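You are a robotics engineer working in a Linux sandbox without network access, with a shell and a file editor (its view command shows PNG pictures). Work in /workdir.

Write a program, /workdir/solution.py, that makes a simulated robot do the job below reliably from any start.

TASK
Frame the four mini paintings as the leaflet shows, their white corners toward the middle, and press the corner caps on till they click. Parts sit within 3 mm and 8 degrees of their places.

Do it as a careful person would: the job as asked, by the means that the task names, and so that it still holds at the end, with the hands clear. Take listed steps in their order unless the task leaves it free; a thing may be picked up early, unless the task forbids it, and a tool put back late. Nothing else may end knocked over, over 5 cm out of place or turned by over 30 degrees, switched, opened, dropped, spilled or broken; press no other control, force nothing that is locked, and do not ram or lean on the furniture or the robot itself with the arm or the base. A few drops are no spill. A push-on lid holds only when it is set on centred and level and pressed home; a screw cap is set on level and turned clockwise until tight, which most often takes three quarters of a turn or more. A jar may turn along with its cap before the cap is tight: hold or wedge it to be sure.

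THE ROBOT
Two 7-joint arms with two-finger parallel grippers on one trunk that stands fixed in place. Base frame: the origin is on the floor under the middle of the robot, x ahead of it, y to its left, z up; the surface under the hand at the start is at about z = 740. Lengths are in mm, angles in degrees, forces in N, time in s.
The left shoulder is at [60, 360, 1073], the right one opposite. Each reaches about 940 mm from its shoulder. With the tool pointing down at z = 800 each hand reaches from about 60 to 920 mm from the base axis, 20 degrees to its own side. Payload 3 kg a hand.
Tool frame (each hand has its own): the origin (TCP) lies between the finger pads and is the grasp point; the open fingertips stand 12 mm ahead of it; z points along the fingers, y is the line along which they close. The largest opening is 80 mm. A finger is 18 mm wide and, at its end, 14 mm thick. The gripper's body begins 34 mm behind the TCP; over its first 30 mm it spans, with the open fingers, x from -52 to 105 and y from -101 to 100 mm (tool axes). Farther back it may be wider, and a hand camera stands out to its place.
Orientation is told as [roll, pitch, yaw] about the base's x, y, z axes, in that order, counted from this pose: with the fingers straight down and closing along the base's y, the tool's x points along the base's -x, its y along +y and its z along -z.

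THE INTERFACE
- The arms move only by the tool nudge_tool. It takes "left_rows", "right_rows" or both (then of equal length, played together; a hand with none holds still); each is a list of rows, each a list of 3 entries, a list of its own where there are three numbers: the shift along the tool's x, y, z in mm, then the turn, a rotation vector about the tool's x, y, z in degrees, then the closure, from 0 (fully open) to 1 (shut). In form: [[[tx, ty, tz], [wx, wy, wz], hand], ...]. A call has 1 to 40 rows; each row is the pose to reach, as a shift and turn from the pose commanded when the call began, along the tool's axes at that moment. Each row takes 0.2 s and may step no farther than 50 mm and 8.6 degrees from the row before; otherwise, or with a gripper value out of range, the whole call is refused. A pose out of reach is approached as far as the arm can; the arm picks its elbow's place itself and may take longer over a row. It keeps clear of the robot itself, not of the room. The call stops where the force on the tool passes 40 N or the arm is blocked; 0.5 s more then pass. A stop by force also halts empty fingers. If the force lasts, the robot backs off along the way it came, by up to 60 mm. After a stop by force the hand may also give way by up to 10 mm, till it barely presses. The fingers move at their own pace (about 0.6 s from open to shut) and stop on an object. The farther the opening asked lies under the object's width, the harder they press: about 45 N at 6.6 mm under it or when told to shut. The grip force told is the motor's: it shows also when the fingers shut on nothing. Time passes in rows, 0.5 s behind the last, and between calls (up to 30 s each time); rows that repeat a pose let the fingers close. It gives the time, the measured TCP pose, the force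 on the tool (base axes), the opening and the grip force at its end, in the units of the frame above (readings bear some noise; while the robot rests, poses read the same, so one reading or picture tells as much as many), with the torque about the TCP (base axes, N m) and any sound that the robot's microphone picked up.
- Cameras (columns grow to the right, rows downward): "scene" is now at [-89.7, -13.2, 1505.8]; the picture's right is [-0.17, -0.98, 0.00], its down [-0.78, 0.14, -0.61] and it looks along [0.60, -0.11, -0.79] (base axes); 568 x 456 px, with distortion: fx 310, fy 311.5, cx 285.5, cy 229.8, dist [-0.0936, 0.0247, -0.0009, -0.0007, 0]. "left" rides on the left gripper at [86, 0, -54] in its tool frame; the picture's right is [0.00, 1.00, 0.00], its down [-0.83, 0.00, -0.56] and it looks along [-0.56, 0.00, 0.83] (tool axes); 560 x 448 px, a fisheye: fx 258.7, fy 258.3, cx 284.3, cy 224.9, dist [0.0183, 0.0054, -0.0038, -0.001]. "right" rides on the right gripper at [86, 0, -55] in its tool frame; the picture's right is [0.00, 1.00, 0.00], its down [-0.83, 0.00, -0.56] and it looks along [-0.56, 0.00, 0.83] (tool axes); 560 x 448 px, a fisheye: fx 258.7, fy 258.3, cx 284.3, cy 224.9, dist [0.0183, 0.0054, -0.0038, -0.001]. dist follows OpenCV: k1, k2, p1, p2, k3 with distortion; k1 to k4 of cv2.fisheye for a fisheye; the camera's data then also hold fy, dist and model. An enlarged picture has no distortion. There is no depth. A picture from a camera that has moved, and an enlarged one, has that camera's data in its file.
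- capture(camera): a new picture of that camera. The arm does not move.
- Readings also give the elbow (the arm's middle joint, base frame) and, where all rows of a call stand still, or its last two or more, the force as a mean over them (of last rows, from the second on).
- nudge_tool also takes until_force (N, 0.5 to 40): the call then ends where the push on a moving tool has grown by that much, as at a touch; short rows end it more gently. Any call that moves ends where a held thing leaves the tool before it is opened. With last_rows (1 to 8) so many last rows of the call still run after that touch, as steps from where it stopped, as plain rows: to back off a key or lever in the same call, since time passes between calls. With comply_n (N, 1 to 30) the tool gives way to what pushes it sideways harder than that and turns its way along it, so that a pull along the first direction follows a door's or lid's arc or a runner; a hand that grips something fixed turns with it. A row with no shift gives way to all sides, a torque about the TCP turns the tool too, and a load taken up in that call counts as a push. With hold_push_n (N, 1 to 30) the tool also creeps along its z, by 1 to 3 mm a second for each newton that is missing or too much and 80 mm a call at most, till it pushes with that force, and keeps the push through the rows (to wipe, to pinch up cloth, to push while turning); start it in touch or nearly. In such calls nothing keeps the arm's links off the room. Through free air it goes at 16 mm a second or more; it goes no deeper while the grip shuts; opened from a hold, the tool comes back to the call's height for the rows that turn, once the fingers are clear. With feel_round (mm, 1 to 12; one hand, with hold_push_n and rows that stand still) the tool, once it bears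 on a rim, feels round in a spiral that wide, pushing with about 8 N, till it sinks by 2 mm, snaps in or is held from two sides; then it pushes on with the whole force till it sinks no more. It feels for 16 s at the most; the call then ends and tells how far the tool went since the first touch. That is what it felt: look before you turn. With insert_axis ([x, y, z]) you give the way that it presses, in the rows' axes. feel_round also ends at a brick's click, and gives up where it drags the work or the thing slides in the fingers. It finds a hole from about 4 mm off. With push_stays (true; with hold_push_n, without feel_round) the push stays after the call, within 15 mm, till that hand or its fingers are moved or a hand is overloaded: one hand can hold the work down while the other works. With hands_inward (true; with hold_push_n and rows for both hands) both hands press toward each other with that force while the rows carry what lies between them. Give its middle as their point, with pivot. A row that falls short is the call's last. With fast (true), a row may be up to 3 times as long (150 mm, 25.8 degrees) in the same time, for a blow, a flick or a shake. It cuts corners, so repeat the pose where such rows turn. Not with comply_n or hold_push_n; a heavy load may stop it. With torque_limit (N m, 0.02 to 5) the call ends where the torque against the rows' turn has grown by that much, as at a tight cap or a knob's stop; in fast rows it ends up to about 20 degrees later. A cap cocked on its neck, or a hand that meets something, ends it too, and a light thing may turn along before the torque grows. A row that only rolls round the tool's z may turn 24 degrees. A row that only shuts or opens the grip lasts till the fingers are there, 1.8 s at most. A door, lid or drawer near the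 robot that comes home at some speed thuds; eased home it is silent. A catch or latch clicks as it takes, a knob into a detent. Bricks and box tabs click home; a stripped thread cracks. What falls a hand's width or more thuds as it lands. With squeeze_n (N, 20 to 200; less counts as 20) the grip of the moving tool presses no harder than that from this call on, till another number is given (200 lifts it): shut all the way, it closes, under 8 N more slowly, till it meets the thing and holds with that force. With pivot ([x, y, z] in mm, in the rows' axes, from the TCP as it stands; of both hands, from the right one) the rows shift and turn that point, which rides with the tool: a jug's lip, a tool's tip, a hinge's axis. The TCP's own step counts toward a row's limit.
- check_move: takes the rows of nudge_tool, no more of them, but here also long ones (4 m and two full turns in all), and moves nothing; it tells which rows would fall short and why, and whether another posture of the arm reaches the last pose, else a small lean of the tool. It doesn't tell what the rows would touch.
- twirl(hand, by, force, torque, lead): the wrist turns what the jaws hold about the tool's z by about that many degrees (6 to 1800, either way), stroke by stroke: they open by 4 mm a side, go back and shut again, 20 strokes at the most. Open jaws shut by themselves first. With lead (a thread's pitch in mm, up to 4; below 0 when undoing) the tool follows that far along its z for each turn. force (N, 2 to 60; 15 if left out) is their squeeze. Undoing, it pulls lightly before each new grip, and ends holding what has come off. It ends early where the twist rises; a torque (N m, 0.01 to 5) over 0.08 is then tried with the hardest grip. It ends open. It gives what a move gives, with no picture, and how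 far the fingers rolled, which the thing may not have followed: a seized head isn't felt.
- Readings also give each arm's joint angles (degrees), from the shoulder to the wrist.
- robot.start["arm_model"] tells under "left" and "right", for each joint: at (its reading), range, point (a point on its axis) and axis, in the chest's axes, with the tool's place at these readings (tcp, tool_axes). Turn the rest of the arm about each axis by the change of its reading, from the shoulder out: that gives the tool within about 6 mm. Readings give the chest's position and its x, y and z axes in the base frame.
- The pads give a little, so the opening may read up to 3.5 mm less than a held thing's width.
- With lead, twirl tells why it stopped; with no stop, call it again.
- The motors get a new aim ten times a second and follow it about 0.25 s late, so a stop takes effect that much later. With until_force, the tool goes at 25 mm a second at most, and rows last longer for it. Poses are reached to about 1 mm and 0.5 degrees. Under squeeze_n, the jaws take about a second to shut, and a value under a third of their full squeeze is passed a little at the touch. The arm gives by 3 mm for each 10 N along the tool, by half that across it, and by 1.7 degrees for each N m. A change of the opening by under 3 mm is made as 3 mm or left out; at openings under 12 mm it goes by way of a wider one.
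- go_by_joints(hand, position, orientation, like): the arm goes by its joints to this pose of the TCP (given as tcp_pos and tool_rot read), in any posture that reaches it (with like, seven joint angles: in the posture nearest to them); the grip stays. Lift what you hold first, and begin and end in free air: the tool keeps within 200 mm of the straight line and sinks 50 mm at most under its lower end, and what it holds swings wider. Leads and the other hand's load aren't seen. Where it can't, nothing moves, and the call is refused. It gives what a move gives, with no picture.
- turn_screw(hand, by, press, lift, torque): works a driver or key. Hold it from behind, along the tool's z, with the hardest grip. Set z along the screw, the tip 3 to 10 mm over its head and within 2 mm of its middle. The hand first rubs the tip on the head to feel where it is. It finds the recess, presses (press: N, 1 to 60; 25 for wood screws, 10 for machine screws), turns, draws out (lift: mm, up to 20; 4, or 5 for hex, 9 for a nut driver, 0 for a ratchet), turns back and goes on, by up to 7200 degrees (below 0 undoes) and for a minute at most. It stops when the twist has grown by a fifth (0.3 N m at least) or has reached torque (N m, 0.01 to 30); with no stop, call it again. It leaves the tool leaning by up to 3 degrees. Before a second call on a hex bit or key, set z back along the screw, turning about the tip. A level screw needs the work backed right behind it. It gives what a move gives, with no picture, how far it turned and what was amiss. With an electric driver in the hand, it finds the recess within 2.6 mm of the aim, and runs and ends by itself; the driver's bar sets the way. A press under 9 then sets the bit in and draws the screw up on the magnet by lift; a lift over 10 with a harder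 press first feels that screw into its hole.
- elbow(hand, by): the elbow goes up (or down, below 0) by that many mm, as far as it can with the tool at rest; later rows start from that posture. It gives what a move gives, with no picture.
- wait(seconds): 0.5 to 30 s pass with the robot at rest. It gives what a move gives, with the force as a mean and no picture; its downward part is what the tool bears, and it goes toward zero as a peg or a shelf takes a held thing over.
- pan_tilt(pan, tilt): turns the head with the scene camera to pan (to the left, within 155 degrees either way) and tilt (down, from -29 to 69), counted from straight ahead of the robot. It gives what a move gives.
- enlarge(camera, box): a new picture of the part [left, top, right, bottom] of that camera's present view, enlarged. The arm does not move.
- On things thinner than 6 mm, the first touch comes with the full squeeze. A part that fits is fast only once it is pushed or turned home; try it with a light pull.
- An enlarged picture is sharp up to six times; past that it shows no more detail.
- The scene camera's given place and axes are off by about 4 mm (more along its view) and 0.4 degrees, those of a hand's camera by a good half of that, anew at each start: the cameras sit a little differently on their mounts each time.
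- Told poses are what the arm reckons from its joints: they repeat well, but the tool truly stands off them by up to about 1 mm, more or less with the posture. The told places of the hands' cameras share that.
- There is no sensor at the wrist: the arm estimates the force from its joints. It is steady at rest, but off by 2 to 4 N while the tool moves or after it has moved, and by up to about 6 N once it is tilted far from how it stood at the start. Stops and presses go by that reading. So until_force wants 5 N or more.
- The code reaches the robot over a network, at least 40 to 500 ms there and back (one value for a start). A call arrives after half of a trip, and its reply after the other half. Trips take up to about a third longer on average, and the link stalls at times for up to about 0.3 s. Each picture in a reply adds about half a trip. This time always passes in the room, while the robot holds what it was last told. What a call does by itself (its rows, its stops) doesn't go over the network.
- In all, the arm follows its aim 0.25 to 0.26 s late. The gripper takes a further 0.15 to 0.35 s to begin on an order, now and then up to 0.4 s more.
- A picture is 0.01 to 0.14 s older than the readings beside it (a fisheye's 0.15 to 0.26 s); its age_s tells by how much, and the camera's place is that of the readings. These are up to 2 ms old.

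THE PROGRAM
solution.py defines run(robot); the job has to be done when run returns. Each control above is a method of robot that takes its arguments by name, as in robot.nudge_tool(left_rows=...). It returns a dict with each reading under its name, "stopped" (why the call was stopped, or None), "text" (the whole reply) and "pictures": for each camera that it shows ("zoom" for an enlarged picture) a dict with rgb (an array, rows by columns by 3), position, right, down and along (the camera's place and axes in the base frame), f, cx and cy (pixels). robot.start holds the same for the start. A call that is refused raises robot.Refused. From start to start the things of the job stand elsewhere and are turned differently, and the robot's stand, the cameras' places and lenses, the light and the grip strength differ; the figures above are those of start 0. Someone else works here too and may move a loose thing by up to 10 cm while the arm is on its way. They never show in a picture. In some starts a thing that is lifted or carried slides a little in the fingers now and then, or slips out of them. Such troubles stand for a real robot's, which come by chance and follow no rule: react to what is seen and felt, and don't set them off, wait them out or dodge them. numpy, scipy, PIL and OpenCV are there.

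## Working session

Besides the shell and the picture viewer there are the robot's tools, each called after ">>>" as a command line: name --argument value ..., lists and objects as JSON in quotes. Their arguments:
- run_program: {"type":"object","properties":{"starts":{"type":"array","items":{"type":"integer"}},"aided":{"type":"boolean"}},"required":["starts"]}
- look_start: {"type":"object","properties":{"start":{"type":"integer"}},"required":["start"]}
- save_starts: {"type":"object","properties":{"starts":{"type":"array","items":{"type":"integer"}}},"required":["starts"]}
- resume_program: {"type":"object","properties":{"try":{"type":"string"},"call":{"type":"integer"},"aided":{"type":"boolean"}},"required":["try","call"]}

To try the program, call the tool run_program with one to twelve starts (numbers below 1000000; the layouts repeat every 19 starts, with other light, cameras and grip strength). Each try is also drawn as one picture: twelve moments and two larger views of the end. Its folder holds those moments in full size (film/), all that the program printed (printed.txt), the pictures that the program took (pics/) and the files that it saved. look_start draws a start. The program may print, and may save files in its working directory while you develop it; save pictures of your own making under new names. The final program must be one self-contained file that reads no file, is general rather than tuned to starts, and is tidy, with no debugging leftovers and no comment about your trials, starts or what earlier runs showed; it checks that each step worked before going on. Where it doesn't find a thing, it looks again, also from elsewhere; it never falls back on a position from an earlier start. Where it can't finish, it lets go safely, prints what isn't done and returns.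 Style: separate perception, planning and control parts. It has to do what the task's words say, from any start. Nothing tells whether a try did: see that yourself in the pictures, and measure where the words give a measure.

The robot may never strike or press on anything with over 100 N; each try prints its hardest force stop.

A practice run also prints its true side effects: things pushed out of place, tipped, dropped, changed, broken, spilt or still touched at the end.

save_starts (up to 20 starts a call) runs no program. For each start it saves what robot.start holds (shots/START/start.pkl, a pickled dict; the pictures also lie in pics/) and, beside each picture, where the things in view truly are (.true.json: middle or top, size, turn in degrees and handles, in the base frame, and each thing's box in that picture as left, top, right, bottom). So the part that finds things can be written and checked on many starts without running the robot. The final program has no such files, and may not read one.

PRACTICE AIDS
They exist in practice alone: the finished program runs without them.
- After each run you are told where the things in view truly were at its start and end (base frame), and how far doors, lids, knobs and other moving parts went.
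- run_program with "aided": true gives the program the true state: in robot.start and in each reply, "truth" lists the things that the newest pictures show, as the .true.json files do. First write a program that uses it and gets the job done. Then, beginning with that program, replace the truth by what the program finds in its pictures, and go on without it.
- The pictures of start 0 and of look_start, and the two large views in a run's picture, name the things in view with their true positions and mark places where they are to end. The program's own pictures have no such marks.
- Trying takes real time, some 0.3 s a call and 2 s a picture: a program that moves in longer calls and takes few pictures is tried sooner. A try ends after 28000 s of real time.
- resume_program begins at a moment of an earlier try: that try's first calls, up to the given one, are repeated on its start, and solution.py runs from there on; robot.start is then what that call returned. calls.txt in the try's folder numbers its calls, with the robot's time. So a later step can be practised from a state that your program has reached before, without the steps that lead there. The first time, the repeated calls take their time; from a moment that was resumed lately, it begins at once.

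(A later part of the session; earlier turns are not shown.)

View /workdir/v/a.png

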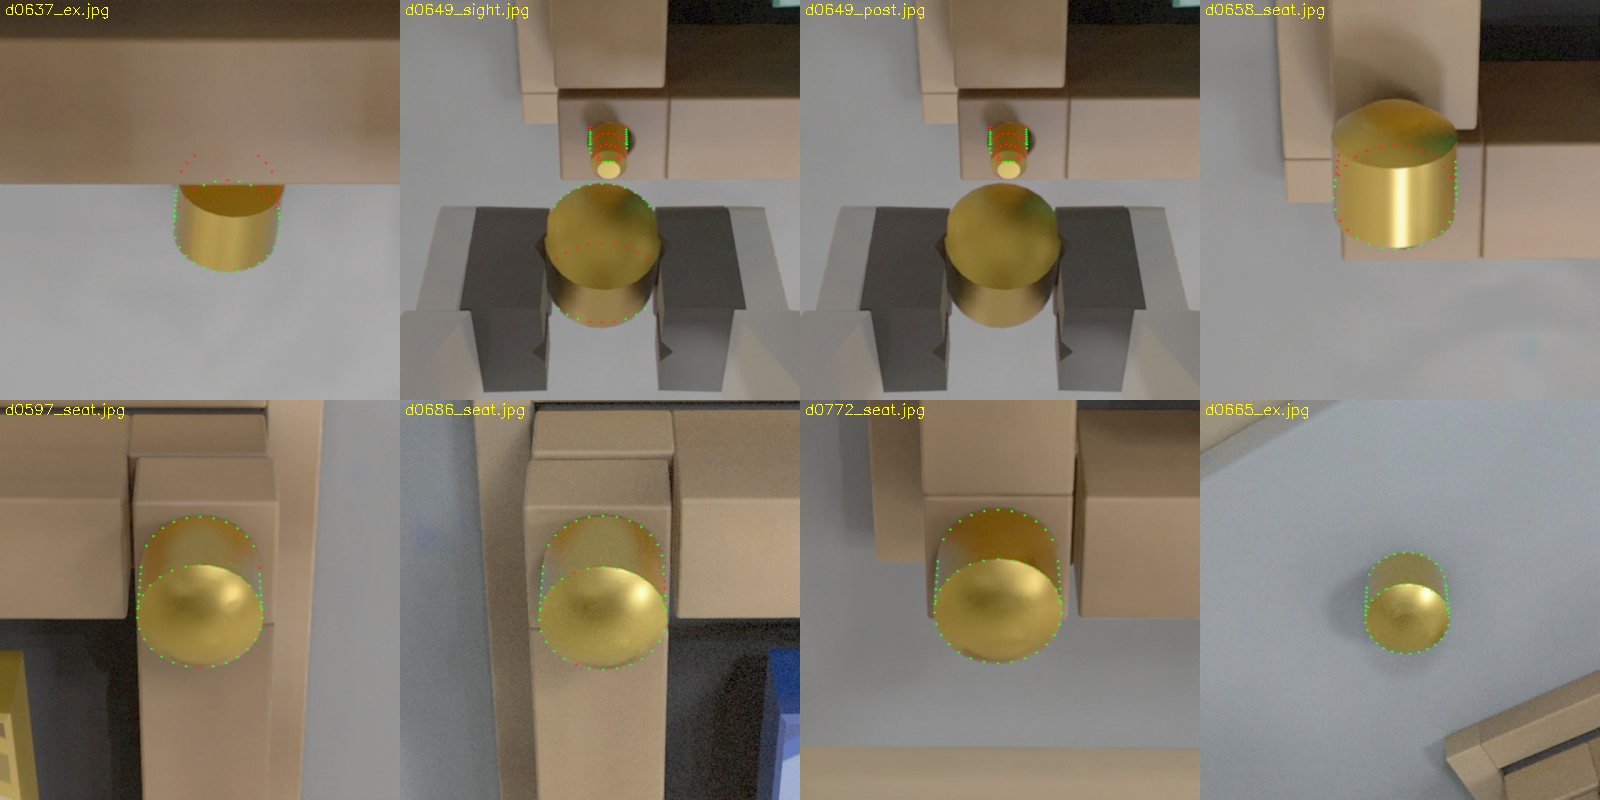

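```bash
cd /workdir && wc -l src/*.py && cat build.sh && cat src/i_job.py
```

```text
   192 src/a_geometry.py
    85 src/c_robot.py
   272 src/d_picture.py
   186 src/e_kit.py
   616 src/f_find.py
   429 src/g_plan.py
   168 src/h_control.py
   445 src/i_job.py
  2393 total
#!/bin/sh
cd /workdir; cat src/a_geometry.py src/c_robot.py src/d_picture.py src/e_kit.py src/f_find.py src/g_plan.py src/h_control.py src/i_job.py "$@" > solution.py


# ======================================================================================
# Control: the job
# ======================================================================================

class Unfinished(Exception):
    """The job cannot go on."""


class Job:
    SURVEY_POINTS = ((-110, 150), (70, 150), (70, 380), (-110, 380))
    LOOK_HEIGHTS = (70, 28, 28, 28)
    MOST_STEPS = 220

    def __init__(self, robot):
        self.robot = robot
        self.hands = [Hand(robot, side) for side in ('left', 'right')]
        self.scene = Scene(find_board_roughly(Picture(robot.start['pictures']['scene']))[0])
        self.planner = Planner(self.scene, self.hands)
        self.survey_distances = iter((300, 250, 340, 280, 230, 320))
        self.falls = []

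    # ---------------------------------------------------------------------------------- moving about

    def travel(self, hand, goal, *then):
        """Bring a hand to a pose, if it can also go on from there through the poses in then."""
        other = self.planner.other(hand)
        if not other.parked and not other.load:
            self.park(other)
        if not self.follow_route(hand, goal, *then):
            hand.reach.failed.append(goal)
            raise Setback('no way there')

    def follow_route(self, hand, goal, *then):
        for path in itertools.islice(self.planner.routes(hand, goal), 4):
            if hand.can_follow([*path, *then]):
                hand.go(*path)
                hand.raise_elbow()
                return True
        return False

    def park(self, hand):
        if not any(self.follow_route(hand, goal) for goal in self.planner.parking(hand)):
            raise Setback('no way to the side')
        hand.parked = True

    def rise(self, hand, height):
        """Lift a hand straight up, slowly at first."""
        start = hand.aim
        hand.go(*[raised(start, step) for step in (3, 8, 16) if step < height], raised(start, height), pace=25)

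    def recover(self):
        """After a setback, find out what the hands still hold and bring them clear of the table."""
        for hand in self.hands:
            if hand.parked:
                continue
            hand.play([hand.aim] * 5)
            if hand.load and hand.gap < 4:
                self.falls.append((hand, np.array([*hand.load.part.frame[:2, 3], self.scene.board[2, 3] + 20])))
                self.scene.parts.remove(hand.load.part)
                hand.load = None
            elif hand.load and not hand.holds_load():
                hand.load.width, hand.load.tries = hand.gap, MOST_TRIES
            lowest = apply(hand.aim, hand.body().corners())[:, 2].min() - self.scene.board[2, 3]
            if lowest < CRUISE_HEIGHT - 10:
                hand.play(dense([hand.aim, raised(hand.aim, CRUISE_HEIGHT - lowest)], 10))

    # ---------------------------------------------------------------------------------- looking

    def view(self, hand, point, distance, earlier=()):
        """Bring a hand's camera to look at a point, from another side than in the earlier pictures."""
        hand.opening = 80.0
        for _ in range(3):
            cost, tool = self.planner.view(hand, point, distance, earlier)
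            try:
                if np.isfinite(cost):
                    return self.travel(hand, tool)
            except Setback:
                self.recover()
        raise Setback('no view')

    def best_viewer(self, point, distance):
        return min(self.hands, key=lambda hand: self.planner.view(hand, point, distance)[0] + hand.parked)

    def look_round(self, hand, distance):
        """Pictures of a hand's half of the table. The first ones also serve to calibrate its camera."""
        taken = []
        for x, y in self.SURVEY_POINTS:
            try:
                self.view(hand, apply(self.scene.board, (x, y * hand.outward, 5)), distance)
            except Setback:
                continue
            if len(hand.pad_pictures) < 4:
                hand.calibrate()
            taken.append((hand.look(), hand.mount))
        for picture, mount in taken:
            picture.frame = picture.frame @ inverse(mount) @ hand.mount
        return [picture for picture, _ in taken]

    def survey(self, distance):
        """Look over the table with both hands, and find the board, the leaflet and all loose parts anew."""
        scene = self.scene
        pictures = {hand: self.look_round(hand, distance) for hand in self.hands}
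        views = [picture for hand in self.hands for picture in pictures[hand]]
        scene.parts = [part for part in scene.parts if part.place is not None]
        board = register(views, scene.surveyed_board, scene.lying()) if views else scene.board
        if support(BOARD, board, views, scene.lying())[0] < 0.3:
            return self.overview()
        scene.move_board(board, surveyed=True)
        for hand in self.hands:
            if pictures[hand]:
                hand.grey = np.median([board_grey(picture, board) for picture in pictures[hand]], axis=0)
            for picture in pictures[hand]:
                picture.grey = hand.grey
        leaflet = find_leaflet(views, board)
        if leaflet is not None:
            scene.leaflet = leaflet_boxes().moved(inverse(board) @ leaflet)
        scene.parts += find_parts(views, scene, scene.spots())

    def overview(self):
        """Look for the board with the head's camera, with the hands out of its way."""
        self.withdraw()
        found = []
        for pan in (-20, 20, 0):
            self.robot.pan_tilt(pan=pan, tilt=52)
            found.append(find_board_roughly(Picture(self.robot.capture(camera='scene')['pictures']['scene'])))
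        self.scene.move_board(max(found, key=lambda entry: entry[1])[0], surveyed=True)

    def anchor(self, picture):
        """Make the scene agree with where a picture shows the board."""
        scene = self.scene
        board = fit(BOARD, scene.surveyed_board, [picture], (1.5, 1.5, 0.6, 0.01, 0.01, 0.15), (4, 2.5, 1.2), scene.lying())
        if support(BOARD, board, [picture], scene.lying())[0] > 0.3:
            scene.move_board(board)

    def search_near(self, hand, point):
        """Look for the missing parts round a point, first from where the hand is and then from several sides."""
        scene, pictures, missing = self.scene, [], len(self.scene.missing())
        for distance, least in ((None, 0.55), (240, 0.5), (200, 0.4), (200, 0.0)):
            if distance:
                self.view(hand, point, distance, pictures[1:])
            pictures.append(hand.look())
            self.anchor(pictures[-1])
            scene.parts += [part for part in find_parts(pictures, scene, scene.spots(point)) if scene.belief(part) > least]
            if len(scene.missing()) < missing:
                break

    def inspect(self, hand, part, pictures):
        """Take a close picture of a loose part, add it to the hand's pictures, and settle the part's pose by them."""
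        if not pictures:
            self.anchor(hand.look())
        pictures.append(hand.look(part.kind.box.grown(14).moved(part.frame).corners()))
        seen = examine(part, pictures, self.scene)
        if seen.score < clear_score(part.kind):
            hand.reach.failed.append(hand.pose)
            self.scene.refute(part)
            self.recover()
            self.search_near(hand, part.frame[:3, 3])
            raise Setback('the part is not where it was')
        part.frame = seen.frame

    # ---------------------------------------------------------------------------------- taking a part

    def choose(self, parts):
        """The loose part to deal with next: one that lies well, near the hand at work."""
        def trouble(part):
            distance = min(np.linalg.norm(part.frame[:2, 3] - hand.pose[:2, 3]) + 400 * hand.parked for hand in self.hands)
            off = self.scene.overhang(part) > -5
            return 2 * part.setbacks + (off or tilt(part.frame) > 5) - (part.detours > 0) + distance / 1000

        return min(parts, key=trouble)

    def fetch(self, part):
        """Go to a loose part, looking at it on the way down, and take it."""
        def hidden(hand, tool):
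            return not part.kind.slender and self.planner.hidden(hand, tool, part.frame[:3, 3]) > 0.3

        move, pictures = self.planner.first_move(part), {hand: [] for hand in self.hands}
        if move is None or self.scene.place_under(part) or hidden(move.hand, raised(move.hold.tool, self.LOOK_HEIGHTS[0])):
            hand = move.hand if move else self.best_viewer(part.frame[:3, 3], 150)
            self.view(hand, part.frame[:3, 3], 150)
            self.inspect(hand, part, pictures[hand])
            if self.scene.place_under(part) and part.setbacks < 3:
                return self.confirm(hand, part, *self.scene.place_under(part), False)
            move = self.planner.first_move(part)
        for height in self.LOOK_HEIGHTS:
            if move is None:
                break
            hand = move.hand
            hand.opening = move.hold.opening
            self.travel(hand, raised(move.hold.tool, height), move.hold.tool)
            if not (pictures[hand] and hidden(hand, hand.pose)):
                self.inspect(hand, part, pictures[hand])
            move = self.planner.first_move(part)
            if move and move.hand is hand and height < 40 and in_line(move.hold.tool, hand.pose):
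                return self.drag(move, part) if move.dragged else self.take(hand, part, move.hold)
        raise Setback('no good hold')

    def take(self, hand, part, hold):
        hand.opening = hold.opening
        hand.align(raised(hold.tool, 24))
        if hand.lower(hold.tool, 8) < 2.5:
            miss = (inverse(hold.tool) @ hand.pose)[:3, 3] * (1, 0, 1)
            if hand.grip(Load(part, hold.grip @ shift(*miss), hold.width)):
                return self.rise(hand, 30)
            hand.set_opening(hold.opening)
        hand.reach.failed.append(hold.tool)
        raise Setback('the jaws did not get the part')

    def drag(self, move, part):
        """Draw a part over the table under the tips of the shut fingers."""
        hand, pull = move.hand, (move.target - part.frame)[:3, 3]
        hand.align(raised(move.hold.tool, 10))
        if abs(hand.lower(raised(move.hold.tool, -5), 6) - 5) > 4:
            raise Setback('the fingers did not come down on the part')
        start = hand.pose
        hand.rub(np.outer([0, 0, *np.linspace(0, 1, 12), 1], pull), 6)
        part.frame = shift(*(hand.pose - start)[:2, 3]) @ part.frame
        part.detours += 1
        self.rise(hand, 45)

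    # ---------------------------------------------------------------------------------- bringing it somewhere

    def deliver(self, hand):
        """Make one move with the part that a hand holds."""
        move = self.planner.next_move(hand)
        if move is None:
            raise Unfinished(f'there is nowhere to put a {hand.load.part.kind.name}')
        if move.place is not None:
            self.fit_in(move)
        elif move.takeover is not None:
            self.hand_over(move)
        else:
            self.set_down(move)

    def check_grip(self, hand, pictures):
        load = hand.load
        grip, score = measure_grip(load.part.kind, hand.pose, load.grip, pictures)
        if score > 0.3:
            load.grip, load.part.frame = grip, hand.pose @ inverse(grip)

    def set_down(self, move):
        hand, part = move.hand, move.hand.load.part
        tool = move.target @ hand.load.grip
        self.travel(hand, raised(tool, 22), tool)
        if hand.lower(raised(tool, -1), 6) > 6:
            hand.reach.failed.append(tool)
            raise Setback('the spot is not free')
        hand.release(move.opening)
        part.frame = at_rest(part.kind, part.frame, self.scene.board)
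        part.detours += 1
        self.rise(hand, 45)

    def hand_over(self, move):
        giver, taker, load = move.hand, self.planner.other(move.hand), move.hand.load
        kind, hold = load.part.kind, move.takeover
        self.travel(giver, move.target @ load.grip)
        taker.opening = hold.opening
        tool = load.part.frame @ hold.grip
        self.travel(taker, tool @ shift(z=-60), tool)
        screens = (HAND + finger_boxes(giver.gap)).moved(giver.pose)
        frame = fit(kind.shape, load.part.frame, [taker.look()], (3, 3, 3, 2, 2, 2), (6, 4, 2, 1), screens)
        tool = frame @ hold.grip
        taker.align(tool @ shift(z=-25))
        taker.lower(tool, 8)
        if apart(taker.pose, tool)[0] > 3 or not taker.grip(Load(load.part, hold.grip, hold.width)):
            load.part.held = True
            taker.set_opening(hold.opening)
            taker.go(taker.aim @ shift(z=-60), pace=15)
            taker.reach.failed.append(tool)
            raise Setback('the other hand did not get the part')
        giver.release(move.opening)
        load.part.held = True
        giver.go(giver.aim @ shift(z=-15), giver.aim @ shift(z=-70), pace=20)
        self.park(giver)

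    def sight_place(self, hand, end):
        """Measure the held part and the board in the same pictures. Returns where the part has to go."""
        kind, scene = hand.load.part.kind, self.scene
        if kind.slender:
            focus = apply(hand.pose, grid([0, 95], [-25, 25], [0, 40]))
        else:
            focus = (kind.box.grown(6).moved(hand.load.part.frame) + kind.box.grown(10).moved(scene.board @ end)).corners()
        pictures = [hand.look(), hand.look(focus)]
        self.check_grip(hand, pictures)
        occluders = scene.lying().grown(0.5) + hand.load.part.solids.grown(1)
        scene.move_board(fit(BOARD, scene.surveyed_board, pictures, (2, 2, 1, 0.01, 0.01, 0.2), (4, 2.5, 1.2), occluders))
        board = fit(BOARD, scene.board, pictures, (1, 1, 1, 0.3, 0.3, 0.1), (2, 1.2, 1), occluders)
        if kind is CAP or kind.slender:
            near = pictures[0].eye if kind.slender else hand.pose[:3, 3]
            tip = min((board @ shift(*pin) for pin in PINS if pin[2] == POST_TOP), key=lambda tip: np.linalg.norm(tip[:3, 3] - near))
            picture = hand.look(Boxes(tip, (12, 12, 6)).corners()) if kind.slender else pictures[1]
            post, score = find_post(tip, [picture], hand.load.part.solids)
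            board = post @ inverse(tip) @ board if score > 0.45 else board
        return board @ end

    def fit_in(self, move):
        """Set the held part on its place, let go, and see that it sits there."""
        hand, load = move.hand, move.hand.load
        part, kind = load.part, load.part.kind
        end, planned = inverse(self.scene.board) @ move.target, move.target @ load.grip
        outward = unit((move.target - self.scene.board)[:3, 3] * (1, 1, 0))
        self.travel(hand, shift(*-26 * outward * kind.slender) @ raised(planned, kind.lead + 14), planned)
        load.tries += 1
        target = self.sight_place(hand, end)
        tool = target @ load.grip
        if not in_line(tool, planned, 6, 6) or abs(tool - planned)[2, 3] > 5:
            return
        if kind.slender:
            hand.go(raised(tool, kind.lead + 14), pace=15)
        hand.align(raised(tool, kind.lead + 3))
        hand.clicks = 0
        if not (self.sink_rail(hand, tool, outward) if kind.slender else self.sink(hand, tool, 5.5 if kind is CAP else 3.0)):
            self.rise(hand, (raised(tool, kind.lead + 14) - hand.pose)[2, 3])
            return
        clicked = kind is CAP and self.press_cap(hand)
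        hand.release(move.opening)
        self.rise(hand, 60)
        self.confirm(hand, part, move.place, target, clicked)

    def sink(self, hand, tool, slack, beyond=4.0):
        """Lower the held part over its pins, feeling for them if need be. Returns whether it got to within slack."""
        if hand.lower(raised(tool, -beyond), 7) - beyond < slack:
            return True
        hand.feel_round(3)
        if (hand.pose - tool)[2, 3] < slack:
            return True
        return hand.lower(raised(hand.aim, (tool - hand.aim)[2, 3] - beyond), 7) - beyond < slack

    def sink_rail(self, hand, tool, outward):
        """Thread a rail on its posts, and lean it outward on them before it goes down, so that the laps clear each other."""
        if not self.sink(hand, raised(tool, 14.5), 3.0, 0.0):
            return False
        hand.lean(outward)
        if hand.lower(raised(hand.aim, (tool - hand.aim)[2, 3] - 4), 8) - 4 > 3:
            along = np.cross(EZ, outward)
            hand.rub([outward + step * along for step in (0, 1.2, 2.4, 2.4, 0, -2.4, -2.4, 0, 2.4, 2.4, 0, -2.4, -2.4, 0, 0, 0)], 12)
        return (hand.pose - tool)[2, 3] < 3

    def press_cap(self, hand):
        """Push the held cap down until it clicks."""
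        for force in (20, 28):
            if not hand.clicks:
                hand.lower(raised(hand.aim, -14), force)
        return hand.clicks > 0

    def confirm(self, hand, part, place, target, clicked):
        """See whether a part that was let go sits on its place, pressing it home if it stands proud."""
        kind = part.kind
        for pressed in (False, True):
            pictures = [hand.look(kind.box.grown(10).moved(target).corners())] + [hand.look() for _ in range(kind.slender)]
            seen = find_seated(part, target, pictures, self.scene)
            corners = (apply(seen.frame, kind.box.corners()) - apply(target, kind.box.corners()))
            proud, aside = corners[:, 2].max(), np.linalg.norm((seen.frame - target)[:2, 3])
            there = seen.score > 0.3 and aside < 3.5 and apart(seen.frame, target)[1] < 30
            if there and proud < (1.5 if kind is CAP and not clicked else 2.8):
                part.frame, part.place = self.scene.board @ place, place
                return
            if pressed or not there:
                break
            clicked = self.press_home(hand, seen) or clicked
        part.frame = seen.frame
        raise Setback('the part does not sit on its place')

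    def press_home(self, hand, part):
        """Press on the highest part of a part's top with the shut fingers. Returns whether it clicked."""
        start, kind = hand.aim, part.kind
        tops = apply(part.frame, grid([-0.5, 0.5] if kind.slender else [0], [0], [1]) * kind.half)
        tool = pose(swing(start[:3, 2], -EZ) @ start[:3, :3], tops[np.argmax(tops[:, 2])] + 12 * EZ)
        hand.opening, hand.clicks = 0.0, 0
        hand.go(raised(tool, 40))
        hand.align(raised(tool, 8))
        hand.lower(raised(tool, -kind.lead - 10), 30 if kind is CAP else 15)
        hand.go(raised(tool, 40), start)
        return hand.clicks > 0

    # ---------------------------------------------------------------------------------- the whole

    def advance(self):
        """Take the next step: bring a held part somewhere, fetch a loose one, or look for one."""
        holder = next((hand for hand in self.hands if hand.load), None)
        if holder:
            self.deliver(holder)
        elif self.falls:
            self.search_near(*self.falls.pop())
        elif self.scene.due():
            part = self.choose(self.scene.due())
            if part.setbacks > 12:
                raise Unfinished(f'a {part.kind.name} cannot be taken')
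            part.setbacks += 1
            self.fetch(part)
            part.setbacks -= 1
        else:
            distance = next(self.survey_distances, None)
            if distance is None:
                raise Unfinished('a part cannot be found')
            self.survey(distance)

    def assemble(self):
        for _ in range(self.MOST_STEPS):
            if not self.scene.step():
                return
            try:
                self.advance()
            except Setback:
                self.recover()
        raise Unfinished('too many tries failed')

    def let_go(self, hand):
        """Put down whatever a hand still holds: on a free spot or, failing that, right below it."""
        for _ in range(3):
            move = hand.load and self.planner.putting_away(hand)
            try:
                if move:
                    self.set_down(move)
            except Setback:
                self.recover()
        if hand.load:
            hand.play(dense([hand.aim, raised(hand.aim, self.scene.board[2, 3] - 20 - hand.aim[2, 3])], 10)[:40], until_force=6)
            hand.release(hand.gap + 10)
            self.recover()

    def withdraw(self):
        """Bring both hands off to the sides, as far as they can get there."""
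        for hand in self.hands * 2:
            try:
                if not hand.parked:
                    self.park(hand)
            except Setback:
                self.recover()

    def do(self):
        try:
            self.assemble()
        except Unfinished as reason:
            for hand in self.hands:
                self.let_go(hand)
            left = [f'{len(self.scene.free_places(kind))} x {kind.name}' for kind in KINDS if self.scene.free_places(kind)]
            print(f'Not finished: {reason}. Not fitted: {", ".join(left)}.')
        self.withdraw()


def run(robot):
    Job(robot).do()
```

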